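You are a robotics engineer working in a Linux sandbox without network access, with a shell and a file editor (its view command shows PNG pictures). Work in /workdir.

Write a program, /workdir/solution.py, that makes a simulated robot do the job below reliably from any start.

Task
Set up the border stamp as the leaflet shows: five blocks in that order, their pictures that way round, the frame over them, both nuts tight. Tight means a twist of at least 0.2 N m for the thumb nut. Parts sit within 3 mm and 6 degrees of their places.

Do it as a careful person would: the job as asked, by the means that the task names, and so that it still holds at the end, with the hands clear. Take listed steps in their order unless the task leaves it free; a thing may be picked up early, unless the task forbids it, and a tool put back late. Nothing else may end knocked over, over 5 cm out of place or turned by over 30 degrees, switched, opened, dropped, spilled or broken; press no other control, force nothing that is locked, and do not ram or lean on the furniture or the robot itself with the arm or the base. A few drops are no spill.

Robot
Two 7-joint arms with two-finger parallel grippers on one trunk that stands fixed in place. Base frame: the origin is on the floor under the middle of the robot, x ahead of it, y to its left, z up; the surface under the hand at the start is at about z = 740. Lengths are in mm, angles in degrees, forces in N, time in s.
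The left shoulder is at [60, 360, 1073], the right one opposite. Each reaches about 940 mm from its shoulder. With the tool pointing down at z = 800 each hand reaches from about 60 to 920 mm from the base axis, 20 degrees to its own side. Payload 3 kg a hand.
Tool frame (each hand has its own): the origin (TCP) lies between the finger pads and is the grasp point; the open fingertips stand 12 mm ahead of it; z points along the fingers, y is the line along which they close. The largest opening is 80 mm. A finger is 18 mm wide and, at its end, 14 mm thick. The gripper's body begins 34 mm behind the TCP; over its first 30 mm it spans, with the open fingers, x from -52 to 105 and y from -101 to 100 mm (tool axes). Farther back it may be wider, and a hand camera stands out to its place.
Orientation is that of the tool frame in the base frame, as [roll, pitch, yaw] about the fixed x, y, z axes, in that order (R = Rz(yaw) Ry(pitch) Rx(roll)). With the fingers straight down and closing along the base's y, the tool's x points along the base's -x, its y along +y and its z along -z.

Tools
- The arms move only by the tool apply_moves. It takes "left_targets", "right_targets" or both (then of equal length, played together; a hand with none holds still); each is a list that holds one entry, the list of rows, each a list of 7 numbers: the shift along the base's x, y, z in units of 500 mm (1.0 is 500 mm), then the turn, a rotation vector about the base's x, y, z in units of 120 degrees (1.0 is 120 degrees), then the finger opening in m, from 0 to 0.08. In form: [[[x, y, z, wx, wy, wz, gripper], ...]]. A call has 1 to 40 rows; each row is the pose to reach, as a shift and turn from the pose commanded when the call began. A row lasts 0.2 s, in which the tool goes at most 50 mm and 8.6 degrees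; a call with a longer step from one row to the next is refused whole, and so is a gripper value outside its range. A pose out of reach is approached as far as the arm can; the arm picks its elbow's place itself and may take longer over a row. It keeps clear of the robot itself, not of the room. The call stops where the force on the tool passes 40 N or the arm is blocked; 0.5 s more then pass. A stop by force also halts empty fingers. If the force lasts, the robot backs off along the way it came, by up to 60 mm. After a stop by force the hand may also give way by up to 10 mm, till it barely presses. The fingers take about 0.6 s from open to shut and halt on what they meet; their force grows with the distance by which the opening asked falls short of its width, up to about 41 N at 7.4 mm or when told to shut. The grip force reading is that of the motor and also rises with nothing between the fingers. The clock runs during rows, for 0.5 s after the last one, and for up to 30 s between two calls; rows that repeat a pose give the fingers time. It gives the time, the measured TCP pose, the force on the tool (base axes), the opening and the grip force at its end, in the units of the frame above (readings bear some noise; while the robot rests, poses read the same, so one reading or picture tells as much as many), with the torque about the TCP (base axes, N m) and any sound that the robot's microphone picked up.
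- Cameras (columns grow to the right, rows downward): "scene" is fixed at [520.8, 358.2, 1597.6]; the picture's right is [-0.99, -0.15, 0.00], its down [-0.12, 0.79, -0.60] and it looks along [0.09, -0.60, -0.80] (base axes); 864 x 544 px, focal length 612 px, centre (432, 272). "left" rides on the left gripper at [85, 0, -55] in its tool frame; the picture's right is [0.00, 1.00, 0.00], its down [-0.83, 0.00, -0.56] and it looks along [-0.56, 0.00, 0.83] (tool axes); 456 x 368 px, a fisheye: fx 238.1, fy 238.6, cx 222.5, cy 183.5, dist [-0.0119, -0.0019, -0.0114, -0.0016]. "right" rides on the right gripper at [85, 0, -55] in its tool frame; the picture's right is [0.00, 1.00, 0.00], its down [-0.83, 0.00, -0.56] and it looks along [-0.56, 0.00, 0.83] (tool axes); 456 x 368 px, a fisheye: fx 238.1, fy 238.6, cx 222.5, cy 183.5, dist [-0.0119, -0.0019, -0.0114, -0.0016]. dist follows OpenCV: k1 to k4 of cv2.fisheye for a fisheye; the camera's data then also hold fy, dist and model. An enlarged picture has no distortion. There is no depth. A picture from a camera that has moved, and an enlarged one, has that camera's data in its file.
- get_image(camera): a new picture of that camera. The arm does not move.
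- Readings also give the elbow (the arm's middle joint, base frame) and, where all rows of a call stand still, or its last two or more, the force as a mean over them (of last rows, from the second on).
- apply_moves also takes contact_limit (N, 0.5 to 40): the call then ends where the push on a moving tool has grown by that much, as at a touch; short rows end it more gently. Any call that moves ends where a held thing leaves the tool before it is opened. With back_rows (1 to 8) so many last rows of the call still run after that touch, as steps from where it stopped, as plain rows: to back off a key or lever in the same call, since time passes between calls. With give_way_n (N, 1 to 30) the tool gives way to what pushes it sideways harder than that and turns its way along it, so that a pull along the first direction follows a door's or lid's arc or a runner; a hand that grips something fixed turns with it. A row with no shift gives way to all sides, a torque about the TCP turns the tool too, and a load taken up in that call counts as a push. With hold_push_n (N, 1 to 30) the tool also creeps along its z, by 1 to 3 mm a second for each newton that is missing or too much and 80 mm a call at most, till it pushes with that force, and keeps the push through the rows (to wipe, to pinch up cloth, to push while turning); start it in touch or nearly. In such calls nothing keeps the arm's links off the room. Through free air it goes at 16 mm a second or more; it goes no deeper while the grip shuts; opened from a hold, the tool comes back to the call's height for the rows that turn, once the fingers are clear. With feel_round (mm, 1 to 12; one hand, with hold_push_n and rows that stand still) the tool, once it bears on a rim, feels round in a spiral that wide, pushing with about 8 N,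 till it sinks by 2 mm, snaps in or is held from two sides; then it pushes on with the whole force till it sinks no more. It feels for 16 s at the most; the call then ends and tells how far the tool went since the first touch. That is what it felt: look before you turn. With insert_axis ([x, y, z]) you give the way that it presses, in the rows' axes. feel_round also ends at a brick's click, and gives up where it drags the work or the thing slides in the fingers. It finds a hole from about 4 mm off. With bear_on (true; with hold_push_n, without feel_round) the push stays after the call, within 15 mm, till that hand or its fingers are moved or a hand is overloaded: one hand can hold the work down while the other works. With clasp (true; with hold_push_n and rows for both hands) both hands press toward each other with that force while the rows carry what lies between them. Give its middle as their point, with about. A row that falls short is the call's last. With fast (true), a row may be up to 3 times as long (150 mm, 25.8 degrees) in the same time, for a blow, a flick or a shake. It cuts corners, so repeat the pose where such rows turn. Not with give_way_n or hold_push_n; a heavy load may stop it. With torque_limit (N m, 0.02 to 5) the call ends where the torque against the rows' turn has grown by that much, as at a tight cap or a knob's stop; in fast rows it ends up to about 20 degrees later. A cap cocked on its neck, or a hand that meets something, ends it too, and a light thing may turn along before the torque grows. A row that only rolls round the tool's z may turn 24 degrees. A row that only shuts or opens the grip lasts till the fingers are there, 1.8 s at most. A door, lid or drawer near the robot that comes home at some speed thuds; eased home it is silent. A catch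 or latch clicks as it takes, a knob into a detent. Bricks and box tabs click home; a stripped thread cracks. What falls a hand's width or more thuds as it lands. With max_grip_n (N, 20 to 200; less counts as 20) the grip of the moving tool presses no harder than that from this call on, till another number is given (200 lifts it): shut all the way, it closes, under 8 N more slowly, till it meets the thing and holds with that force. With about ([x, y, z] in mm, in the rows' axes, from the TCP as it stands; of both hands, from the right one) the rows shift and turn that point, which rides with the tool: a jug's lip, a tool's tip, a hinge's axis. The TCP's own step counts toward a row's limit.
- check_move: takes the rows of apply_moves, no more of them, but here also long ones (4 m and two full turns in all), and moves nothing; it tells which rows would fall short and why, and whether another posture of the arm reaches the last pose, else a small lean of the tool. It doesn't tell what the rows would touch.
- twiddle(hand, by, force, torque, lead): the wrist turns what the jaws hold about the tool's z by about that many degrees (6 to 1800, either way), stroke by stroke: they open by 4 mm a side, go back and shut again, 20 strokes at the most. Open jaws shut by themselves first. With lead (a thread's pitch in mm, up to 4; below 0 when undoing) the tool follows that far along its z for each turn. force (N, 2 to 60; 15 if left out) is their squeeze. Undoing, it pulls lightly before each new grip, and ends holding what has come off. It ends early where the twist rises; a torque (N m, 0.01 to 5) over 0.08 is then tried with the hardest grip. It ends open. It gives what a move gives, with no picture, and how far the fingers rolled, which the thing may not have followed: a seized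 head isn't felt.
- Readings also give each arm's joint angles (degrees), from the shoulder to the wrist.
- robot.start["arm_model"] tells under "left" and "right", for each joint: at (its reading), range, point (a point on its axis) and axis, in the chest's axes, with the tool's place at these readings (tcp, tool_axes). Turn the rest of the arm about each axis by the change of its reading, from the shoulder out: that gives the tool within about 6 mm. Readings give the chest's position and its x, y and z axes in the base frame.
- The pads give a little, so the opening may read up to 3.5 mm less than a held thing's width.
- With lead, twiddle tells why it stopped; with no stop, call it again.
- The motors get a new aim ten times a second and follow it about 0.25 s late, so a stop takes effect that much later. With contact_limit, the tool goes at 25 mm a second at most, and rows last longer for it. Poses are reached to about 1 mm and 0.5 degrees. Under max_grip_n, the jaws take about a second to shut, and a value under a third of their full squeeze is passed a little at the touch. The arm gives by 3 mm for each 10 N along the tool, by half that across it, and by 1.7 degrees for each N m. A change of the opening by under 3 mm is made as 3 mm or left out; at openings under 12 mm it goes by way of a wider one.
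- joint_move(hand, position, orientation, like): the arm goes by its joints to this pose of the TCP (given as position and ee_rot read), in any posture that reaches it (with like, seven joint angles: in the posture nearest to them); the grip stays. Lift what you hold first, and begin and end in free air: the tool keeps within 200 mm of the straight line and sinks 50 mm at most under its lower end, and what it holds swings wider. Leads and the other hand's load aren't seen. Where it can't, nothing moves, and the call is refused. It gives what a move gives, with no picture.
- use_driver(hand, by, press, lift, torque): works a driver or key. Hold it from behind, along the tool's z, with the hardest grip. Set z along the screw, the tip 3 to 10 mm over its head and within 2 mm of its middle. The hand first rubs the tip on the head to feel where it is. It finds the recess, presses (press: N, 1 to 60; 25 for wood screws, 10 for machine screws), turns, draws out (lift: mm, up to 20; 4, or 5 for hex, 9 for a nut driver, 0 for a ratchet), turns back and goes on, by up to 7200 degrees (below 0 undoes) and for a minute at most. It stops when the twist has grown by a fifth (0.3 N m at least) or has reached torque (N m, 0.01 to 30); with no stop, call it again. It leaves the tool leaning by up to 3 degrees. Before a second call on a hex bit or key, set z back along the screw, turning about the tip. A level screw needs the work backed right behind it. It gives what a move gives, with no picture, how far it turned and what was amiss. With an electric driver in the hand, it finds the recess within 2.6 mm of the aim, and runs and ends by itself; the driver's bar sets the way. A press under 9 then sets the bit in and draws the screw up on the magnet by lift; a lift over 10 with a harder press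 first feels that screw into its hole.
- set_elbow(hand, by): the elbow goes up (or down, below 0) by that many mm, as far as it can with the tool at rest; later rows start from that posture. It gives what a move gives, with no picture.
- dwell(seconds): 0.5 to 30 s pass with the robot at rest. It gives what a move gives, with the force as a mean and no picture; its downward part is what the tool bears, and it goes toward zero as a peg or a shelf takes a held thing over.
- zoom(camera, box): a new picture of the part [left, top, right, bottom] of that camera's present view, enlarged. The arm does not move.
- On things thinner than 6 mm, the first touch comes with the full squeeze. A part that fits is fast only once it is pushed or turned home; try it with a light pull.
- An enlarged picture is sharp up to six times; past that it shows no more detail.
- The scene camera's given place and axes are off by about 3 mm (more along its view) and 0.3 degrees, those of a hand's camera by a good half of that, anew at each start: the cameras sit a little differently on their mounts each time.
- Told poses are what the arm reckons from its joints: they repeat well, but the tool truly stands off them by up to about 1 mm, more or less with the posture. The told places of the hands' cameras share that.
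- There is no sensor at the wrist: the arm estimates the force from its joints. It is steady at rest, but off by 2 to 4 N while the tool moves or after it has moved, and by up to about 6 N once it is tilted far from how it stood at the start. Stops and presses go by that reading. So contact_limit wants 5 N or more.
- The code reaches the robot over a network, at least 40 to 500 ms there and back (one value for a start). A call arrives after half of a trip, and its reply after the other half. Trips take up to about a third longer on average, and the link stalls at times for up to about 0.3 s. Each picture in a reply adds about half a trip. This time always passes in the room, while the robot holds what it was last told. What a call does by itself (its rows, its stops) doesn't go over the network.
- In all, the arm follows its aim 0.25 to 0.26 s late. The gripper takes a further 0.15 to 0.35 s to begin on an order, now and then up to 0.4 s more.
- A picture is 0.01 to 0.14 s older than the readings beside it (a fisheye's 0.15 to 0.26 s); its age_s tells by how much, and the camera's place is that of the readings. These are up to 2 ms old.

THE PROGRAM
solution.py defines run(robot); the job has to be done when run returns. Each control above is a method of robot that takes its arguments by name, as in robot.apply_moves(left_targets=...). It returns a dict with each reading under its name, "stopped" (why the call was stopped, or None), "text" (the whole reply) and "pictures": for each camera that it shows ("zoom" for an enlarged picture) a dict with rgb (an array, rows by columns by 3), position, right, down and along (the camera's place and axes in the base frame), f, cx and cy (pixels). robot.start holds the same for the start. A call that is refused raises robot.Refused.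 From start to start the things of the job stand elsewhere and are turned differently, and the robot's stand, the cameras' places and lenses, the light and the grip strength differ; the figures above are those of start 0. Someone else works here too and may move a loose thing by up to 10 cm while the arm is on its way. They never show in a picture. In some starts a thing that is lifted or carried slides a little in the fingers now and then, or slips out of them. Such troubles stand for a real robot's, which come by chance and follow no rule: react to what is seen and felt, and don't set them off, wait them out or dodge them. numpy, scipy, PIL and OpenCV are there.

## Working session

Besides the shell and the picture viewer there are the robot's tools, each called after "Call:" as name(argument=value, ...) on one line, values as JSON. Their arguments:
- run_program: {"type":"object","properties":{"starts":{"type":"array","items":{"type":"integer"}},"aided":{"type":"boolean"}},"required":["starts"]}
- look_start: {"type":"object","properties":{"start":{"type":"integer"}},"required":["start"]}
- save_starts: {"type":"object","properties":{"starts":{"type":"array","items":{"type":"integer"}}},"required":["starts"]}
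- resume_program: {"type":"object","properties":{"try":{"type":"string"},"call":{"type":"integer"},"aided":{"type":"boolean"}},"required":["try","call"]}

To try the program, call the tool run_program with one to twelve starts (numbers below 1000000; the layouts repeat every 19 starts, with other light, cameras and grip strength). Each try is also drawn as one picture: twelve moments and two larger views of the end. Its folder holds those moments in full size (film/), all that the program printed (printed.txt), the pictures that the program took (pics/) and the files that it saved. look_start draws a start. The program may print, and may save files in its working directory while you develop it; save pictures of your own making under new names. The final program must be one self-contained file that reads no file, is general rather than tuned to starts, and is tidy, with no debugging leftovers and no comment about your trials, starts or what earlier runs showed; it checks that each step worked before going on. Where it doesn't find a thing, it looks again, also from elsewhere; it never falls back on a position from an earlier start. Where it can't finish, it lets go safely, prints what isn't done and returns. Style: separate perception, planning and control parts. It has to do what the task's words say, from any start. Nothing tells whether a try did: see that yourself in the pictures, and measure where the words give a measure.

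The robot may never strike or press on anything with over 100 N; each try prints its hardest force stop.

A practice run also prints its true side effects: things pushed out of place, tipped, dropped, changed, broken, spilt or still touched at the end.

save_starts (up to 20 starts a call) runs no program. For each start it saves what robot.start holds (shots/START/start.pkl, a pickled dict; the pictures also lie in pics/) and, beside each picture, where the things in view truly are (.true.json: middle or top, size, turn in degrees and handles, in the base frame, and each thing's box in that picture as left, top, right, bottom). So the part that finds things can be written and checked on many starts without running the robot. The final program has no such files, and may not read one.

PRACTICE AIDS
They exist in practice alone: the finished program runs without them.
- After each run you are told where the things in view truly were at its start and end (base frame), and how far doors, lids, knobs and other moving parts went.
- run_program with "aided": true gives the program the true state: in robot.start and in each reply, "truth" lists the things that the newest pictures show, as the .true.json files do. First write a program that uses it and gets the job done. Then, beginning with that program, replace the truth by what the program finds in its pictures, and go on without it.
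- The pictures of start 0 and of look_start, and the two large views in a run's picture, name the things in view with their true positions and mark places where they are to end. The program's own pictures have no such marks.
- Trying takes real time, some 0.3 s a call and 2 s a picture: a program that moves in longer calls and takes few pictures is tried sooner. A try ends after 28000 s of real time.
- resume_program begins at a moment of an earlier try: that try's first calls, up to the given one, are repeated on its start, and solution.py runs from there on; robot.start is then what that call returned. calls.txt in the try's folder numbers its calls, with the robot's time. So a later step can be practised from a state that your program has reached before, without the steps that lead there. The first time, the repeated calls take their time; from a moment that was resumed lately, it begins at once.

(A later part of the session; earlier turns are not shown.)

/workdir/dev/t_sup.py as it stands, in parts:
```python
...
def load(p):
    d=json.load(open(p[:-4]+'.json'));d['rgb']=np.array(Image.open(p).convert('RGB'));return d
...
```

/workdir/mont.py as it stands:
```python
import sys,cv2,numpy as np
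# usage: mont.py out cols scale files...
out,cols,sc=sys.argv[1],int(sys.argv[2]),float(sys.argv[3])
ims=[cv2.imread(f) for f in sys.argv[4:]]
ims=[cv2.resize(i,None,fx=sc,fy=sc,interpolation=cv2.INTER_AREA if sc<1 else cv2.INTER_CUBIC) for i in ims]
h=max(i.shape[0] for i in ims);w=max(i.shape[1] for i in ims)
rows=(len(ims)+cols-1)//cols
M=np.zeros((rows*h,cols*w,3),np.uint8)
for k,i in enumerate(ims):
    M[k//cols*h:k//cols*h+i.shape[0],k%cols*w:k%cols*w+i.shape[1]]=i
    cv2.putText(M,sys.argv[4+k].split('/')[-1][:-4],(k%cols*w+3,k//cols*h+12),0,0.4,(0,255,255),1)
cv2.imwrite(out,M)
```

Call:
run_program(starts=[1,2,6,7,8,9,10,11,12,15,16,17], aided=true)

```text
start 1: the program ran to its end; ended at 872 s after 545 calls; force stops 0; side effects: none; picture: runs/026_start1/film.png
truly, at the start (base frame, mm): orange carrot block middle [837.0, -269.0, 760.0], turned -80.0 degrees; yellow flower block middle [752.0, 126.0, 767.0], turned 140.0 degrees; pink rabbit block middle [779.0, -362.0, 767.0], turned -46.0 degrees; blue egg block middle [791.0, -160.0, 767.0], turned -170.0 degrees; red heart block middle [806.0, 105.0, 767.0], turned 153.0 degrees; clamp frame middle [616.0, -149.0, 759.0], turned -90.0 degrees; thumb nut middle [642.0, 101.0, 754.0], turned 1.0 degrees; thumb nut middle [572.0, -422.0, 751.0], turned 164.0 degrees; stamp holder middle [698.0, -149.0, 779.0], turned -90.0 degrees; green star block middle [703.0, -329.0, 767.0], turned -90.0 degrees; stamp kit board middle [698.0, -149.0, 763.0], turned -90.0 degrees
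truly, at the end (base frame, mm): orange carrot block middle [634.0, -92.0, 759.0], turned -107.0 degrees; yellow flower block middle [634.0, -116.0, 768.0], turned 89.0 degrees; pink rabbit block middle [624.0, -154.0, 777.0], turned -47.0 degrees; blue egg block middle [614.0, -139.0, 758.0], turned -47.0 degrees; red heart block middle [676.0, -207.0, 811.0], turned -93.0 degrees; clamp frame middle [609.0, -150.0, 781.0], turned -16.0 degrees; thumb nut middle [641.0, 98.0, 754.0], turned -2.0 degrees; thumb nut middle [541.0, -421.0, 750.0], turned 158.0 degrees; green star block middle [679.0, -335.0, 767.0], turned -93.0 degrees
Trying again, as the holder cannot be made out.
Trying again, as the holder cannot be made out.
Trying again, as the frame has slipped out of the fingers.
Trying again, as the hand was stopped on its way: stopped in row 12 (right hand): the held thing left the tool; the commanded pose is now the measured one.
Giving up: the blue block is nowhere to be seen.
Not done: the orange block is not in its place; the yellow block is not in its place; the pink block is not in its place; the frame is not in its place; the left nut is not in its place; the right nut is not in its place; the left nut is not tight; the right nut is not tight.

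start 2: the program ran to its end; ended at 1025 s after 576 calls; force stops 0; side effects: none; picture: runs/026_start2/film.png
truly, at the start (base frame, mm): orange carrot block middle [787.0, -337.0, 767.0], turned -179.0 degrees; yellow flower block middle [799.0, -181.0, 767.0], turned -65.0 degrees; pink rabbit block middle [776.0, -227.0, 767.0], turned -147.0 degrees; blue egg block middle [810.0, -28.0, 767.0], turned -176.0 degrees; red heart block middle [743.0, 21.0, 767.0], turned 45.0 degrees; clamp frame middle [616.0, -149.0, 759.0], turned -90.0 degrees; thumb nut middle [611.0, 154.0, 754.0], turned 81.0 degrees; thumb nut middle [833.0, -253.0, 747.0], turned 39.0 degrees; green star block middle [703.0, -329.0, 767.0], turned -90.0 degrees; stamp holder middle [698.0, -149.0, 779.0], turned -90.0 degrees; stamp kit board middle [698.0, -149.0, 763.0], turned -90.0 degrees
truly, at the end (base frame, mm): orange carrot block middle [699.0, -98.0, 805.0], turned -90.0 degrees; yellow flower block middle [699.0, -123.0, 805.0], turned -90.0 degrees; pink rabbit block middle [699.0, -149.0, 805.0], turned -90.0 degrees; blue egg block middle [699.0, -176.0, 805.0], turned -90.0 degrees; red heart block middle [699.0, -201.0, 805.0], turned -90.0 degrees; clamp frame middle [699.0, -150.0, 795.0], turned -90.0 degrees; thumb nut middle [699.0, -49.0, 805.0], turned -180.0 degrees; thumb nut middle [833.0, -253.0, 747.0], turned 39.0 degrees; green star block middle [704.0, -329.0, 767.0], turned -90.0 degrees
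Trying again, as the holder cannot be made out.
Trying again, as the holder cannot be made out.
Trying again, as the holder cannot be made out.
Trying again, as the holder cannot be made out.
Trying again, as the holder cannot be made out.
Trying again, as the red block is not where it was.
Trying again, as the hand cannot get at the right nut.
Trying again, as the hand cannot get at the right nut.
Trying again, as the hand cannot get at the right nut.
solution.py:1528: RuntimeWarning: invalid value encountered in arccos
  lean = np.degrees(np.arccos(min(-pointing, 1.0)))
Trying again, as the hand cannot get at the right nut.
Trying again, as the hand cannot get at the right nut.
Trying again, as the hand cannot get at the right nut.
Trying again, as the hand cannot get at the right nut.
Trying again, as the hand cannot get at the right nut.
Trying again, as the hand cannot get at the right nut.
Trying again, as the hand cannot get at the right nut.
Trying again, as the hand cannot get at the right nut.
Trying again, as the hand cannot get at the right nut.
Trying again, as the hand cannot get at the right nut.
Trying again, as the hand cannot get at the right nut.
Giving up: could not screw the right nut down.
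Not done: the right nut is not in its place; the left nut is not tight; the right nut is not tight.

start 6: the program ran to its end; ended at 1011 s after 400 calls; force stops 0; side effects: none; picture: runs/026_start6/film.png
truly, at the start (base frame, mm): orange carrot block middle [785.0, -435.0, 767.0], turned 71.0 degrees; yellow flower block middle [791.0, -110.0, 767.0], turned 171.0 degrees; pink rabbit block middle [712.0, -430.0, 767.0], turned 17.0 degrees; blue egg block middle [729.0, 57.0, 767.0], turned -131.0 degrees; red heart block middle [772.0, -14.0, 767.0], turned 82.0 degrees; clamp frame middle [616.0, -199.0, 759.0], turned -90.0 degrees; thumb nut middle [597.0, -16.0, 754.0], turned -38.0 degrees; thumb nut middle [652.0, -515.0, 754.0], turned 169.0 degrees; stamp holder middle [698.0, -199.0, 779.0], turned -90.0 degrees; green star block middle [703.0, -379.0, 767.0], turned -90.0 degrees; stamp kit board middle [698.0, -199.0, 763.0], turned -90.0 degrees
truly, at the end (base frame, mm): orange carrot block middle [697.0, -147.0, 805.0], turned -90.0 degrees; yellow flower block middle [697.0, -173.0, 805.0], turned 90.0 degrees; pink rabbit block middle [697.0, -199.0, 805.0], turned -90.0 degrees; blue egg block middle [697.0, -225.0, 805.0], turned -90.0 degrees; red heart block middle [697.0, -251.0, 805.0], turned -90.0 degrees; clamp frame middle [698.0, -199.0, 795.0], turned 90.0 degrees; thumb nut middle [697.0, -99.0, 805.0], turned 24.0 degrees; thumb nut middle [697.0, -299.0, 805.0], turned -107.0 degrees; green star block middle [702.0, -379.0, 767.0], turned -90.0 degrees
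Trying again, as the orange block lies otherwise than it did.
The stamp is set up and both nuts are tight.

start 7: the program ran to its end; ended at 886 s after 429 calls; force stops 0; side effects: none; picture: runs/026_start7/film.png
truly, at the start (base frame, mm): orange carrot block middle [739.0, -386.0, 767.0], turned 150.0 degrees; yellow flower block middle [630.0, 42.0, 767.0], turned 160.0 degrees; pink rabbit block middle [586.0, -405.0, 767.0], turned 23.0 degrees; blue egg block middle [787.0, -58.0, 760.0], turned 156.0 degrees; red heart block middle [681.0, 200.0, 763.0], turned 154.0 degrees; clamp frame middle [566.0, -149.0, 759.0], turned -90.0 degrees; thumb nut middle [555.0, 145.0, 754.0], turned 157.0 degrees; thumb nut middle [704.0, -306.0, 754.0], turned 133.0 degrees; green star block middle [653.0, -329.0, 767.0], turned -90.0 degrees; stamp holder middle [648.0, -149.0, 779.0], turned -90.0 degrees; stamp kit board middle [648.0, -149.0, 763.0], turned -90.0 degrees
truly, at the end (base frame, mm): orange carrot block middle [649.0, -98.0, 805.0], turned -90.0 degrees; yellow flower block middle [649.0, -123.0, 805.0], turned 90.0 degrees; pink rabbit block middle [649.0, -149.0, 805.0], turned -90.0 degrees; blue egg block middle [649.0, -175.0, 805.0], turned -90.0 degrees; red heart block middle [649.0, -201.0, 805.0], turned -90.0 degrees; clamp frame middle [650.0, -150.0, 795.0], turned -90.0 degrees; thumb nut middle [648.0, -49.0, 805.0], turned -149.0 degrees; thumb nut middle [649.0, -249.0, 805.0], turned 28.0 degrees; green star block middle [655.0, -329.0, 767.0], turned -90.0 degrees
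The stamp is set up and both nuts are tight.

start 8: the program ran to its end; ended at 849 s after 412 calls; force stops 0; side effects: none; picture: runs/026_start8/film.png
truly, at the start (base frame, mm): orange carrot block middle [734.0, -272.0, 767.0], turned -164.0 degrees; yellow flower block middle [658.0, 53.0, 767.0], turned -29.0 degrees; pink rabbit block middle [611.0, -384.0, 767.0], turned -46.0 degrees; blue egg block middle [788.0, -131.0, 760.0], turned 77.0 degrees; red heart block middle [668.0, 146.0, 767.0], turned 22.0 degrees; clamp frame middle [566.0, -149.0, 759.0], turned -90.0 degrees; thumb nut middle [577.0, 147.0, 754.0], turned 81.0 degrees; thumb nut middle [715.0, -356.0, 754.0], turned -56.0 degrees; green star block middle [653.0, -329.0, 767.0], turned -90.0 degrees; stamp holder middle [648.0, -149.0, 779.0], turned -90.0 degrees; stamp kit board middle [648.0, -149.0, 763.0], turned -90.0 degrees
truly, at the end (base frame, mm): orange carrot block middle [648.0, -98.0, 805.0], turned -90.0 degrees; yellow flower block middle [648.0, -124.0, 805.0], turned -90.0 degrees; pink rabbit block middle [648.0, -149.0, 805.0], turned -90.0 degrees; blue egg block middle [648.0, -176.0, 805.0], turned -90.0 degrees; red heart block middle [648.0, -201.0, 805.0], turned -90.0 degrees; clamp frame middle [648.0, -149.0, 795.0], turned -90.0 degrees; thumb nut middle [648.0, -49.0, 805.0], turned 141.0 degrees; thumb nut middle [647.0, -249.0, 805.0], turned -4.0 degrees; green star block middle [653.0, -329.0, 767.0], turned -90.0 degrees
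The stamp is set up and both nuts are tight.

start 9: the program ran to its end; ended at 1236 s after 597 calls; force stops 0; side effects: none; picture: runs/026_start9/film.png
truly, at the start (base frame, mm): orange carrot block middle [583.0, -463.0, 767.0], turned -11.0 degrees; yellow flower block middle [728.0, -198.0, 767.0], turned -109.0 degrees; pink rabbit block middle [508.0, -118.0, 760.0], turned -171.0 degrees; blue egg block middle [711.0, -13.0, 767.0], turned -51.0 degrees; red heart block middle [717.0, 113.0, 767.0], turned -16.0 degrees; clamp frame middle [566.0, -149.0, 759.0], turned -90.0 degrees; thumb nut middle [554.0, 64.0, 754.0], turned -130.0 degrees; thumb nut middle [533.0, -294.0, 754.0], turned -38.0 degrees; green star block middle [653.0, -329.0, 767.0], turned -90.0 degrees; stamp holder middle [648.0, -149.0, 779.0], turned -90.0 degrees; stamp kit board middle [648.0, -149.0, 763.0], turned -90.0 degrees; stamp leaflet middle [929.0, -216.0, 873.0], turned -90.0 degrees
truly, at the end (base frame, mm): orange carrot block middle [646.0, -98.0, 805.0], turned -90.0 degrees; yellow flower block middle [646.0, -123.0, 805.0], turned -90.0 degrees; pink rabbit block middle [646.0, -149.0, 805.0], turned -90.0 degrees; blue egg block middle [646.0, -176.0, 805.0], turned -90.0 degrees; red heart block middle [646.0, -201.0, 805.0], turned -90.0 degrees; clamp frame middle [647.0, -150.0, 795.0], turned -90.0 degrees; thumb nut middle [646.0, -49.0, 805.0], turned -67.0 degrees; thumb nut middle [647.0, -249.0, 805.0], turned -19.0 degrees; green star block middle [652.0, -329.0, 767.0], turned -90.0 degrees
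Trying again, as the orange block has slipped out of the fingers.
Trying again, as the orange block has slipped out of the fingers.
Trying again, as the orange block lies otherwise than it did.
Trying again, as the orange block has slipped out of the fingers.
Trying again, as the red block has slipped out of the fingers.
Trying again, as the frame has slipped out of the fingers.
The stamp is set up and both nuts are tight.

start 10: the program ran to its end; ended at 576 s after 398 calls; force stops 0; side effects: none; picture: runs/026_start10/film.png
truly, at the start (base frame, mm): orange carrot block middle [741.0, -418.0, 767.0], turned -152.0 degrees; yellow flower block middle [798.0, -183.0, 767.0], turned 2.0 degrees; pink rabbit block middle [762.0, -236.0, 767.0], turned 124.0 degrees; blue egg block middle [850.0, 32.0, 751.0], turned 36.0 degrees; red heart block middle [752.0, -178.0, 767.0], turned 56.0 degrees; clamp frame middle [616.0, -149.0, 759.0], turned -90.0 degrees; thumb nut middle [646.0, 130.0, 754.0], turned 47.0 degrees; thumb nut middle [701.0, -488.0, 748.0], turned 0.0 degrees; green star block middle [703.0, -329.0, 767.0], turned -90.0 degrees
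truly, at the end (base frame, mm): orange carrot block middle [697.0, -97.0, 805.0], turned -90.0 degrees; yellow flower block middle [698.0, -123.0, 805.0], turned 90.0 degrees; pink rabbit block middle [698.0, -149.0, 805.0], turned -90.0 degrees; blue egg block middle [697.0, -175.0, 805.0], turned -90.0 degrees; red heart block middle [698.0, -201.0, 805.0], turned -90.0 degrees; clamp frame middle [649.0, -149.0, 764.0], turned -90.0 degrees; thumb nut middle [646.0, 130.0, 754.0], turned 47.0 degrees; thumb nut middle [701.0, -488.0, 748.0], turned 0.0 degrees; green star block middle [703.0, -329.0, 767.0], turned -90.0 degrees
Trying again, as the pink block has slipped out of the fingers.
Trying again, as the hand cannot get at the pink block.
solution.py:1528: RuntimeWarning: invalid value encountered in arccos
  lean = np.degrees(np.arccos(min(-pointing, 1.0)))
Trying again, as the hand cannot get at the pink block.
Trying again, as the blue block cannot be made out in the fingers.
Trying again, as the frame has slipped out of the fingers.
Trying again, as the hand cannot get at the frame.
Trying again, as the hand cannot get at the frame.
Trying again, as the hand cannot get at the frame.
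Trying again, as the hand cannot get at the frame.
Trying again, as the hand cannot get at the frame.
Trying again, as the hand cannot get at the frame.
Trying again, as the hand cannot get at the frame.
Trying again, as the hand cannot get at the frame.
Trying again, as the hand cannot get at the frame.
Trying again, as the hand cannot get at the frame.
Trying again, as the hand cannot get at the frame.
Trying again, as the hand cannot get at the frame.
Trying again, as the hand cannot get at the frame.
Giving up: could not seat the frame.
Not done: the frame is not in its place; the left nut is not in its place; the right nut is not in its place; the left nut is not tight; the right nut is not tight.

start 11: the program ran to its end; ended at 983 s after 444 calls; force stops 0; side effects: none; picture: runs/026_start11/film.png
truly, at the start (base frame, mm): orange carrot block middle [661.0, -469.0, 767.0], turned 60.0 degrees; yellow flower block middle [794.0, -211.0, 760.0], turned -155.0 degrees; pink rabbit block middle [709.0, -295.0, 767.0], turned -105.0 degrees; blue egg block middle [718.0, -180.0, 767.0], turned -7.0 degrees; red heart block middle [757.0, -5.0, 767.0], turned -168.0 degrees; clamp frame middle [566.0, -149.0, 759.0], turned -90.0 degrees; thumb nut middle [600.0, 4.0, 754.0], turned 86.0 degrees; thumb nut middle [543.0, -438.0, 754.0], turned -105.0 degrees; green star block middle [653.0, -329.0, 767.0], turned -90.0 degrees; stamp holder middle [648.0, -149.0, 779.0], turned -90.0 degrees; stamp kit board middle [648.0, -149.0, 763.0], turned -90.0 degrees
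truly, at the end (base frame, mm): orange carrot block middle [647.0, -98.0, 805.0], turned -90.0 degrees; yellow flower block middle [647.0, -124.0, 805.0], turned -90.0 degrees; pink rabbit block middle [647.0, -150.0, 805.0], turned -90.0 degrees; blue egg block middle [647.0, -175.0, 805.0], turned -90.0 degrees; red heart block middle [647.0, -201.0, 805.0], turned -90.0 degrees; clamp frame middle [647.0, -150.0, 795.0], turned -90.0 degrees; thumb nut middle [647.0, -49.0, 805.0], turned 58.0 degrees; thumb nut middle [646.0, -249.0, 805.0], turned -61.0 degrees; green star block middle [652.0, -329.0, 767.0], turned -90.0 degrees
Trying again, as the red block is not where it was.
Not done: the red block is not in its place; the frame is not in its place.

start 12: the program ran to its end; ended at 1098 s after 526 calls; force stops 0; side effects: none; picture: runs/026_start12/film.png
truly, at the start (base frame, mm): orange carrot block middle [745.0, -323.0, 767.0], turned 171.0 degrees; yellow flower block middle [785.0, 0.0, 760.0], turned 162.0 degrees; pink rabbit block middle [488.0, -394.0, 752.0], turned 67.0 degrees; blue egg block middle [728.0, -155.0, 767.0], turned -121.0 degrees; red heart block middle [712.0, -40.0, 767.0], turned -136.0 degrees; clamp frame middle [566.0, -249.0, 759.0], turned -90.0 degrees; thumb nut middle [617.0, -56.0, 754.0], turned -142.0 degrees; thumb nut middle [606.0, -402.0, 754.0], turned 171.0 degrees; stamp holder middle [648.0, -249.0, 779.0], turned -90.0 degrees; green star block middle [653.0, -429.0, 767.0], turned -90.0 degrees; stamp kit board middle [648.0, -249.0, 763.0], turned -90.0 degrees
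truly, at the end (base frame, mm): orange carrot block middle [650.0, -198.0, 805.0], turned -90.0 degrees; yellow flower block middle [651.0, -224.0, 805.0], turned -90.0 degrees; pink rabbit block middle [650.0, -250.0, 805.0], turned -90.0 degrees; blue egg block middle [650.0, -276.0, 805.0], turned -90.0 degrees; red heart block middle [650.0, -302.0, 805.0], turned -90.0 degrees; clamp frame middle [650.0, -249.0, 795.0], turned 90.0 degrees; thumb nut middle [650.0, -149.0, 805.0], turned -149.0 degrees; thumb nut middle [650.0, -349.0, 805.0], turned -158.0 degrees; green star block middle [654.0, -429.0, 767.0], turned -90.0 degrees; stamp holder middle [650.0, -249.0, 779.0], turned -90.0 degrees; stamp kit board middle [650.0, -249.0, 763.0], turned -90.0 degrees
Trying again, as it found no way there; nothing moved.
Trying again, as the arm fell short of its aim.
Trying again, as the hand cannot get at the frame.
The stamp is set up and both nuts are tight.

start 15: the program ran to its end; ended at 1034 s after 518 calls; force stops 0; side effects: none; picture: runs/026_start15/film.png
truly, at the start (base frame, mm): orange carrot block middle [598.0, -414.0, 767.0], turned 178.0 degrees; yellow flower block middle [813.0, -148.0, 752.0], turned -91.0 degrees; pink rabbit block middle [779.0, -458.0, 764.0], turned -46.0 degrees; blue egg block middle [726.0, -63.0, 767.0], turned 161.0 degrees; red heart block middle [657.0, 94.0, 767.0], turned 72.0 degrees; clamp frame middle [566.0, -199.0, 759.0], turned -90.0 degrees; thumb nut middle [616.0, -41.0, 754.0], turned -80.0 degrees; thumb nut middle [706.0, -525.0, 754.0], turned 16.0 degrees; green star block middle [653.0, -379.0, 767.0], turned -90.0 degrees; stamp holder middle [648.0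, -199.0, 779.0], turned -90.0 degrees; stamp kit board middle [648.0, -199.0, 763.0], turned -90.0 degrees
truly, at the end (base frame, mm): orange carrot block middle [649.0, -147.0, 805.0], turned -90.0 degrees; yellow flower block middle [649.0, -174.0, 805.0], turned -91.0 degrees; pink rabbit block middle [649.0, -200.0, 805.0], turned -90.0 degrees; blue egg block middle [649.0, -226.0, 805.0], turned -90.0 degrees; red heart block middle [649.0, -251.0, 805.0], turned -90.0 degrees; clamp frame middle [649.0, -200.0, 795.0], turned 90.0 degrees; thumb nut middle [650.0, -99.0, 805.0], turned -139.0 degrees; thumb nut middle [649.0, -299.0, 805.0], turned 59.0 degrees; green star block middle [654.0, -379.0, 767.0], turned -90.0 degrees; stamp holder middle [649.0, -199.0, 779.0], turned -90.0 degrees
The stamp is set up and both nuts are tight.

start 16: the program ran to its end; ended at 1046 s after 498 calls; force stops 0; side effects: none; picture: runs/026_start16/film.png
truly, at the start (base frame, mm): orange carrot block middle [845.0, -271.0, 761.0], turned -91.0 degrees; yellow flower block middle [691.0, 106.0, 767.0], turned -84.0 degrees; pink rabbit block middle [748.0, -400.0, 767.0], turned -38.0 degrees; blue egg block middle [768.0, 117.0, 767.0], turned 158.0 degrees; red heart block middle [800.0, -99.0, 767.0], turned -16.0 degrees; clamp frame middle [616.0, -199.0, 759.0], turned -90.0 degrees; thumb nut middle [633.0, 10.0, 754.0], turned 71.0 degrees; thumb nut middle [775.0, -310.0, 754.0], turned 119.0 degrees; green star block middle [703.0, -379.0, 767.0], turned -90.0 degrees; stamp holder middle [698.0, -199.0, 779.0], turned -90.0 degrees; stamp kit board middle [698.0, -199.0, 763.0], turned -90.0 degrees
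truly, at the end (base frame, mm): orange carrot block middle [698.0, -148.0, 805.0], turned -90.0 degrees; yellow flower block middle [698.0, -173.0, 805.0], turned -90.0 degrees; pink rabbit block middle [698.0, -199.0, 805.0], turned -90.0 degrees; blue egg block middle [698.0, -225.0, 805.0], turned -89.0 degrees; red heart block middle [697.0, -251.0, 805.0], turned -90.0 degrees; clamp frame middle [698.0, -199.0, 795.0], turned 90.0 degrees; thumb nut middle [698.0, -99.0, 805.0], turned 119.0 degrees; thumb nut middle [697.0, -299.0, 805.0], turned 31.0 degrees; green star block middle [703.0, -379.0, 767.0], turned -90.0 degrees
Trying again, as the stud cannot be made out.
The stamp is set up and both nuts are tight.

start 17: the program ran to its end; ended at 1028 s after 475 calls; force stops 0; side effects: none; picture: runs/026_start17/film.png
truly, at the start (base frame, mm): orange carrot block middle [761.0, -349.0, 767.0], turned -72.0 degrees; yellow flower block middle [850.0, -148.0, 751.0], turned -21.0 degrees; pink rabbit block middle [656.0, -412.0, 767.0], turned -127.0 degrees; blue egg block middle [743.0, 84.0, 767.0], turned 131.0 degrees; red heart block middle [754.0, -110.0, 767.0], turned 14.0 degrees; clamp frame middle [616.0, -149.0, 759.0], turned -90.0 degrees; thumb nut middle [636.0, 57.0, 754.0], turned 29.0 degrees; thumb nut middle [746.0, -255.0, 754.0], turned -179.0 degrees; green star block middle [703.0, -329.0, 767.0], turned -90.0 degrees; stamp holder middle [698.0, -149.0, 779.0], turned -90.0 degrees; stamp kit board middle [698.0, -149.0, 763.0], turned -90.0 degrees
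truly, at the end (base frame, mm): orange carrot block middle [697.0, -98.0, 805.0], turned -90.0 degrees; yellow flower block middle [697.0, -124.0, 805.0], turned 90.0 degrees; pink rabbit block middle [697.0, -150.0, 805.0], turned -90.0 degrees; blue egg block middle [697.0, -176.0, 805.0], turned -90.0 degrees; red heart block middle [697.0, -201.0, 805.0], turned -90.0 degrees; clamp frame middle [698.0, -150.0, 795.0], turned -90.0 degrees; thumb nut middle [697.0, -49.0, 805.0], turned 81.0 degrees; thumb nut middle [697.0, -249.0, 805.0], turned 66.0 degrees; green star block middle [703.0, -329.0, 767.0], turned -90.0 degrees
The stamp is set up and both nuts are tight.
```

```bash
cd /workdir && grep -v " see " runs/026_start1/out.txt | cut -c1-190 | tail -75
```

```text
[96 p31 t146]  load h0.95 [0.4 0.4] err[-1.4 -0.4 -0.4] yaw-0 tilt0/0 w 19.4
[98 p32 t148]  load h1.00 [0.2 0. ] err[-1.3 -1.5 -0.5] yaw0 tilt0/0 w 19.4
[103 p32 t157]  lowered -0.2
[107 p33 t162] STEP yellow block right lean0 w20 skew0 open35 seat
[116 p34 t177]  picked w 19.4
[117 p35 t177]  load h1.00 [1.  0.2] err[-0.7 -1.6 -1.3] yaw-0 tilt0/0 w 19.4
[119 p36 t181]  load h1.00 [0.5 0. ] err[-1.5 -1.1 -0.9] yaw0 tilt0/0 w 19.4
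[124 p37 t187]  load h1.00 [0.7 0. ] err[-1.2 -0.8 -1.4] yaw0 tilt0/0 w 19.4
[125 p38 t187]   measure_holder 0.88 [ 697.1 -149.1  792.8] -89.9 [([698.0, -148.0], -90.0)]
[130 p38 t194]  lowered -0.8
[133 p39 t198] STEP pink block right lean0 w20 skew0 open35 seat
[142 p40 t212]  picked w 19.4
[143 p41 t212]  load h1.00 [1.3 0.1] err[-0.6 -0.7  0.1] yaw-0 tilt0/0 w 19.4
[145 p42 t215]  load h0.99 [0.7 0.1] err[-1.  -1.4 -0.3] yaw-0 tilt0/0 w 19.4
[150 p43 t221]  load h1.00 [0.9 0. ] err[-1.2 -1.  -1.4] yaw0 tilt1/1 w 19.4
[151 p44 t221]   measure_holder 0.78 [ 697.3 -149.4  792.8] -89.9 [([698.0, -148.0], -90.0)]
[156 p44 t228]  lowered -0.5
[159 p45 t232] STEP blue block right lean0 w20 skew0 open35 seat
[168 p46 t248]  picked w 19.2
[169 p47 t248]  load h1.00 [0.7 0.1] err[-1.1 -0.2 -0.5] yaw-0 tilt0/1 w 19.2
[171 p48 t252]  load h1.00 [0.6 0. ] err[-1.2 -1.  -1. ] yaw0 tilt0/0 w 19.2
[176 p49 t258]  load h1.00 [0.4 0. ] err[-1.  -0.8 -0.5] yaw0 tilt0/1 w 19.2
[177 p50 t258]   measure_holder 0.72 [ 697.5 -149.2  792.8] -89.9 [([698.0, -148.0], -90.0)]
[182 p50 t265]  lowered -0.5
[185 p51 t269] STEP red block left lean0 w20 skew0 open35 rest[512. 101. 759.] tilt0
[188 p52 t278]   _view_holder 0.27 0.75 0.74 0.27 0.30 [ 697.5 -149.2  792.8] -89.9 [([698.0, -148.0], -90.0)]
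[190 p53 t280]   _view_holder 0.51 0.41 0.89 0.56 0.33 [ 697.5 -149.2  792.8] -89.9 [([698.0, -148.0], -90.0)]
[190 p53 t280] calib left True [-1.88 -1.54  3.48]
[200 p54 t299]  picked w 19.4
[201 p55 t299]  load h0.96 [1.7 0.5] err[ 1.9  1.  -1.6] yaw0 tilt1/1 w 19.4
[203 p56 t302]  load h0.96 [0.1 0. ] err[ 1.4  1.1 -1.1] yaw0 tilt0/0 w 19.4
[208 p56 t310]  lowered -0.9
[214 p57 t325] STEP red block right lean0 w20 skew0 open35 seat
[223 p58 t338]  picked w 19.4
[224 p59 t338]  load h1.00 [0.4 0.2] err[-1.5 -1.  -0.1] yaw0 tilt0/0 w 19.4
[227 p60 t344]  load h1.00 [1.  0.1] err[-0.6 -0.7 -1.1] yaw-0 tilt0/0 w 19.4
[232 p61 t350]  load h1.00 [0.5 0. ] err[-0.6 -0.6 -0.9] yaw0 tilt0/0 w 19.4
[233 p62 t350] MISHAP the holder cannot be made out
[236 p63 t355]  load 0.56 0.51 h1.00 [0.6 0. ] err[-1.3 -1.7 -0.6] yaw-0 tilt0/0 w 19.4
[241 p63 t364]  lowered -0.6
[248 p65 t377]   _view_holder 0.68 0.55 0.81 0.51 0.50 [ 694.  -150.   792.8] -92.0 [([698.0, -148.0], -90.0)]
[248 p65 t377]   find_holder  [ 697.3 -149.1  792.8] -90.0 [([698.0, -148.0], -90.0)]
[250 p66 t379] STEP red block right lean0 w20 skew0 open35 seat
[258 p67 t393]  picked w 19.4
[259 p68 t393]  load h0.99 [0.7 0.1] err[-1.  -0.8 -1.3] yaw0 tilt0/0 w 19.4
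[261 p69 t396]  load h0.97 [0.3 0. ] err[-0.7 -0.7 -1.7] yaw-0 tilt0/0 w 19.4
[266 p70 t402]  load h1.00 [0.3 0. ] err[-0.7 -1.  -0.9] yaw0 tilt0/0 w 19.4
[267 p71 t402] MISHAP the holder cannot be made out
[270 p72 t407]  load 0.55 0.51 h1.00 [0.4 0. ] err[-1.2 -1.3 -1.4] yaw0 tilt0/0 w 19.4
[275 p72 t415]  lowered -0.5
[282 p74 t428]   _view_holder 0.70 0.55 0.83 0.57 0.59 [ 694.  -150.   792.8] -92.0 [([698.0, -148.0], -90.0)]
[282 p74 t428]   find_holder  [ 697.  -148.7  792.8] -89.9 [([698.0, -148.0], -90.0)]
[284 p75 t431] STEP red block right lean0 w20 skew0 open35 seat
[293 p76 t446]  picked w 19.4
[294 p77 t446]  load h0.97 [0.3 0.1] err[-1.2 -0.9 -0.5] yaw0 tilt0/0 w 19.4
[296 p78 t449]  load h1.00 [13.  6.] err[-1.5 -0.5 -0.7] yaw0 tilt6/4 w 19.2
[298 p79 t452]  load h1.00 [0.3 0. ] err[-0.9 -0.7 -1.3] yaw0 tilt0/2 w 19.2
[303 p80 t458]  load h1.00 [0.4 0. ] err[-0.8 -1.  -0.5] yaw-0 tilt0/2 w 19.2
[304 p81 t458]   measure_holder 0.71 [ 697.2 -148.9  792.8] -89.8 [([698.0, -148.0], -90.0)]
[309 p81 t465]  lowered -0.1
[312 p82 t469] REVIEW
[321 p88 t477] STEP frame right lean0 w44 skew0 open59 seat
[330 p89 t492]  picked w 43.2
[331 p90 t492]  load h0.96 [1.4 0.1] err[-1.  -0.9  0.2] yaw0 tilt1/0 w 43.2
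[333 p91 t494]  load h0.91 [0.7 0.4] err[-0.7 -0.7 -0.7] yaw-0 tilt0/0 w 43.2
[338 p92 t502]  load h0.96 [0.6 0.2] err[-1. -1. -0.] yaw0 tilt0/0 w 43.2
[339 p93 t502]   measure_holder 0.83 [ 697.4 -149.5  792.8] -89.9 [([698.0, -148.0], -90.0)]
[344 p93 t512] MISHAP the frame has slipped out of the fingers
[348 p94 t523]    stopped: apply_moves stopped in row 12 (right hand): the held thing left the tool; the commanded pose is now the measured one 
[348 p94 t523] MISHAP the hand was stopped on its way: stopped in row 12 (right hand): the held thing left the tool; the commanded pose is now the measured one
[353 p96 t534] REVIEW
[423 p128 t652] REVIEW
[437 p135 t675] REVIEW
[455 p143 t707] REVIEW
[545 p181 t872] END real 1371s
```

View /workdir/runs/026_start1/film.png

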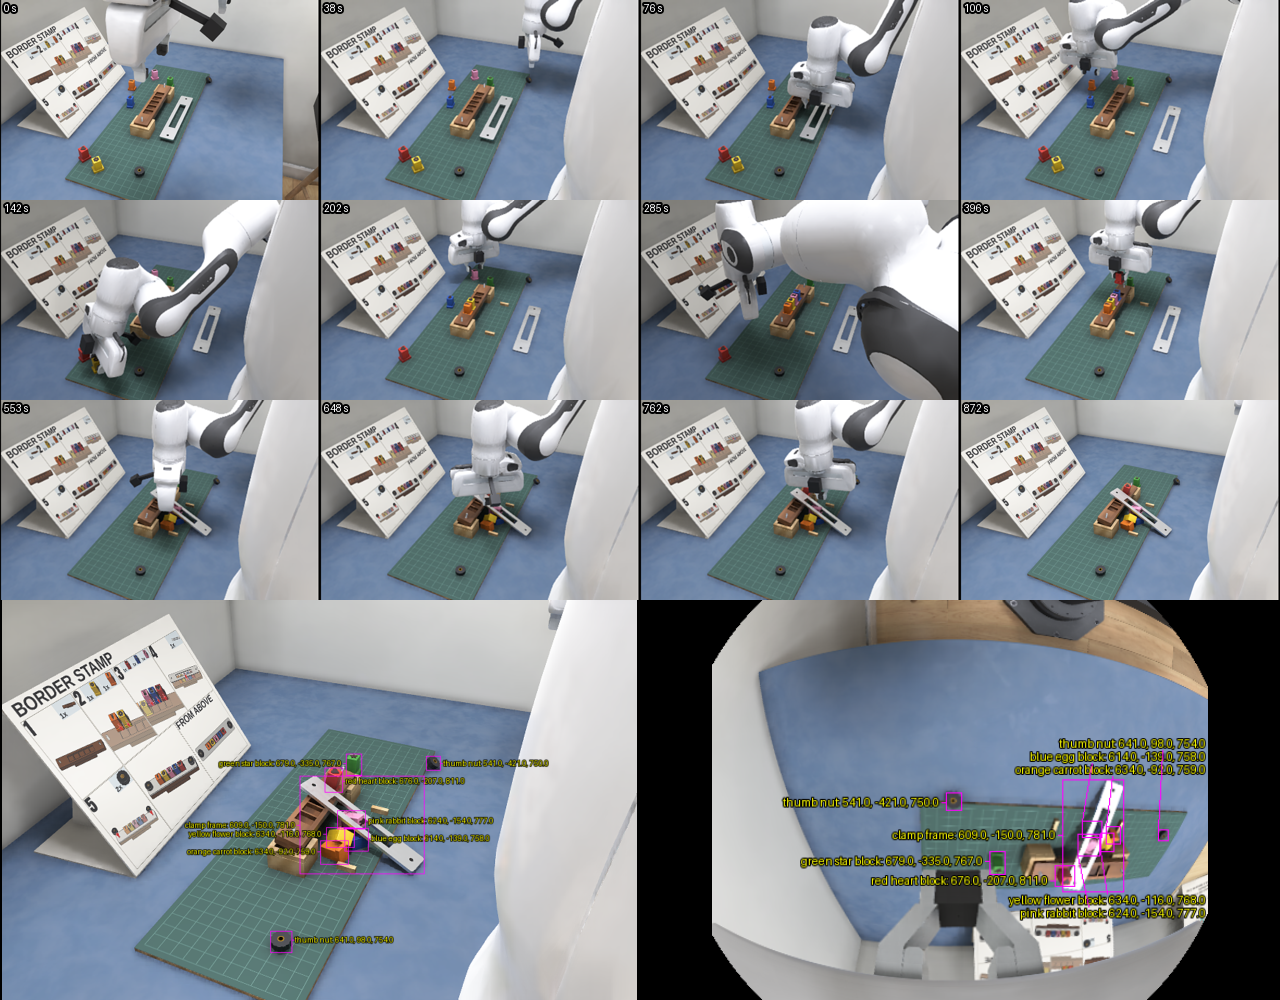

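```bash
cd /workdir && sed -n '338,354p' runs/026_start1/calls.txt; ls runs/026_start1/film; cat > /tmp/t4.py <<'E'
import pickle,sys
m=pickle.load(open(sys.argv[1]+'/meta.pkl','rb'))
for e in m:
    if int(sys.argv[2])<=e['n']<=int(sys.argv[3]): print(e['n'],e['k'],e['cam'],e['side'],e['tool'],[(t['name'][:6],t['centre'],t['tilt']) for t in e['truth'] or [] if len(sys.argv)<5 or sys.argv[4] in t['name']])
E
cp /tmp/t4.py dev/meta.py; python3 dev/meta.py runs/026_start1 338 352 frame; cat > dev/pm.sh <<'E'
#!/bin/bash
# pm.sh run cols scale k... -> tmp.png
r=$1;c=$2;s=$3;shift 3
f=($(ls runs/$r/pics/*.png|sort));l=()
for k in "$@"; do l+=(${f[$((k+2))]}); done
python3 mont.py tmp.png $c $s "${l[@]}"
E
chmod +x dev/pm.sh; dev/pm.sh 026_start1 3 0.8 92 93 94 62 71 81; grep -v " see " runs/026_start10/out.txt | cut -c1-190 | tail -32
```

```text
338 501.7 s zoom
339 501.9 s zoom
340 504.8 s apply_moves
341 506.0 s apply_moves
342 507.2 s apply_moves
343 508.4 s apply_moves
344 512.1 s apply_moves
345 514.1 s apply_moves
346 515.4 s apply_moves
347 515.5 s zoom
348 523.2 s apply_moves
349 524.4 s apply_moves
350 525.7 s apply_moves
351 525.8 s zoom
352 533.6 s apply_moves
353 533.7 s zoom
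354 538.8 s apply_moves
00_0s.png
01_38s.png
02_76s.png
03_100s.png
04_142s.png
05_202s.png
06_285s.png
07_396s.png
08_553s.png
09_648s.png
10_762s.png
11_872s.png
338 92 zoom right ([647.4, -148.8, 858.4], [179.5, 0.3, -89.9], 43.2) [('clamp ', [648.0, -148.0, 845.0], 0)]
339 93 zoom right ([647.4, -148.8, 858.4], [179.5, 0.3, -89.9], 43.2) [('clamp ', [648.0, -148.0, 845.0], 0)]
347 94 zoom right ([695.8, -147.1, 848.0], [180.0, 0.1, -89.9], 19.4) [('clamp ', [698.0, -147.0, 824.0], 5)]
351 95 zoom right ([629.9, -167.0, 866.6], [179.8, 14.9, -164.9], 0.0) [('clamp ', [609.0, -150.0, 781.0], 20)]
[301 p78 t465] STEP red block right lean0 w20 skew0 open35 seat
[310 p79 t479]  picked w 19.6
[311 p80 t479]  load h1.00 [1.5 0.2] err[-0.9  0.8 -0.5] yaw0 tilt0/1 w 19.6
[314 p81 t487]  load h0.91 [2.  0.1] err[-0.4 -0.4 -1. ] yaw0 tilt0/0 w 19.6
[319 p82 t493]  load h1.00 [0.5 0. ] err[-0.5 -0.  -0.8] yaw-0 tilt0/1 w 19.6
[320 p83 t493]   measure_holder 0.61 [ 696.6 -148.8  792.8] -89.9 [([698.0, -149.0], -90.0)]
[325 p83 t500]  lowered -0.9
[328 p84 t504] REVIEW
[337 p90 t511] STEP frame right lean1 w44 skew0 open59 seat
[344 p91 t523]  picked w 43.0
[345 p92 t523]  load h0.97 [0.9 0.9] err[-1.  -0.1 -0.1] yaw0 tilt1/0 w 43.0
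[347 p93 t525]  load h0.97 [0.2 0.7] err[-0.5 -0.   0.7] yaw0 tilt1/0 w 43.0
[351 p93 t530] MISHAP the frame has slipped out of the fingers
[354 p94 t533] REVIEW
[356 p95 t538] REVIEW
[358 p96 t540] REVIEW
[359 p97 t540] REVIEW
[360 p98 t540] REVIEW
[361 p99 t540] MISHAP the hand cannot get at the frame
[363 p100 t542] MISHAP the hand cannot get at the frame
[366 p101 t544] MISHAP the hand cannot get at the frame
[369 p102 t547] MISHAP the hand cannot get at the frame
[372 p103 t550] MISHAP the hand cannot get at the frame
[375 p104 t553] MISHAP the hand cannot get at the frame
[378 p105 t555] MISHAP the hand cannot get at the frame
[381 p106 t558] MISHAP the hand cannot get at the frame
[384 p107 t561] MISHAP the hand cannot get at the frame
[387 p108 t564] MISHAP the hand cannot get at the frame
[390 p109 t566] MISHAP the hand cannot get at the frame
[393 p110 t569] MISHAP the hand cannot get at the frame
[396 p111 t572] MISHAP the hand cannot get at the frame
[398 p111 t576] END real 948s
```

View /workdir/tmp.png

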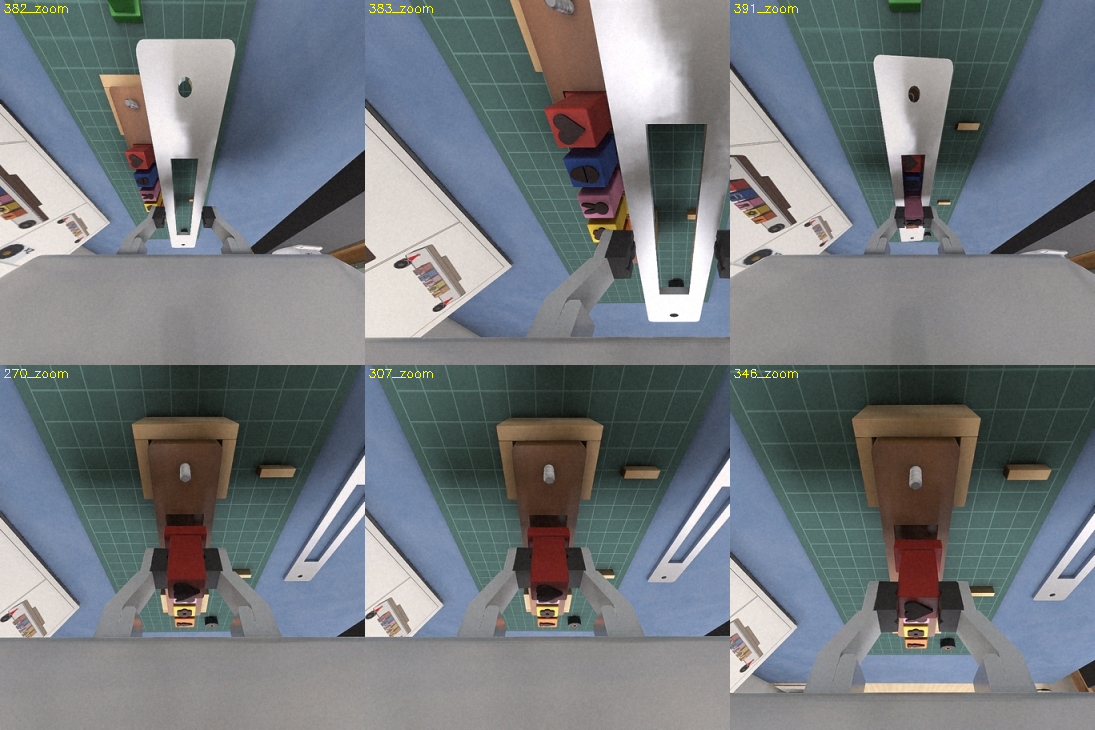

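```bash
cd /workdir && python3 dev/meta.py runs/026_start10 347 366 frame; grep "see frame" runs/026_start10/out.txt | tail -16 | cut -c1-150| head -5; dev/pm.sh 026_start10 3 0.8 93 94 100 ; cp tmp.png /tmp/a.png; f=$(ls runs/026_start10/film/11*); python3 mont.py tmp.png 1 1 /tmp/a.png $f
```

```text
347 93 zoom right ([647.3, -148.6, 891.4], [-179.1, 0.1, -89.9], 43.0) [('clamp ', [647.0, -149.0, 879.0], 0)]
354 94 zoom right ([647.0, -142.2, 866.7], [179.9, 15.3, -90.1], 0.0) [('clamp ', [649.0, -149.0, 764.0], 42)]
356 95 zoom right ([681.9, -152.9, 912.0], [179.9, 0.0, -164.9], 0.0) [('clamp ', [649.0, -149.0, 764.0], 42)]
358 96 zoom right ([682.1, -153.0, 910.5], [179.9, 0.0, -164.9], 0.0) [('clamp ', [649.0, -149.0, 764.0], 42)]
359 97 zoom right ([682.1, -153.0, 910.5], [179.9, 0.0, -164.9], 0.0) [('clamp ', [649.0, -149.0, 764.0], 42)]
360 98 zoom right ([682.1, -153.0, 910.5], [179.9, 0.0, -164.9], 0.0) [('clamp ', [649.0, -149.0, 764.0], 42)]
361 99 zoom right ([682.1, -153.0, 910.5], [179.9, 0.0, -164.9], 0.0) [('clamp ', [649.0, -149.0, 764.0], 42)]
363 100 zoom right ([650.7, -148.7, 851.8], [-179.9, 0.1, 179.9], 0.0) [('clamp ', [649.0, -149.0, 764.0], 42)]
366 101 zoom right ([651.2, -148.5, 851.1], [-179.9, 0.1, 179.9], 0.0) [('clamp ', [649.0, -149.0, 764.0], 42)]
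[49 p23 t85]  see frame 1 r1.00 [ 615. -149.  760.] err[-0.8  0.1  1.1] yaw0 tilt2/0 
[337 p90 t511]  see frame 1 r1.00 [ 513. -149.  742.] err[-0.4  0.5 -1. ] yaw0 tilt1/0 
[339 p91 t515]  see frame 1 r1.00 [ 512. -149.  742.] err[-1.   0.2 -0.5] yaw0 tilt1/0 
[354 p94 t533]  see frame 1 l0.95 [ 648. -149.  763.] err[-0.8  0.1 -0.5] yaw0 tilt41/42 
[363 p100 t542]  see frame 1 r0.98 [ 648. -149.  763.] err[-0.5  0.2 -0.6] yaw-0 tilt39/42 
```

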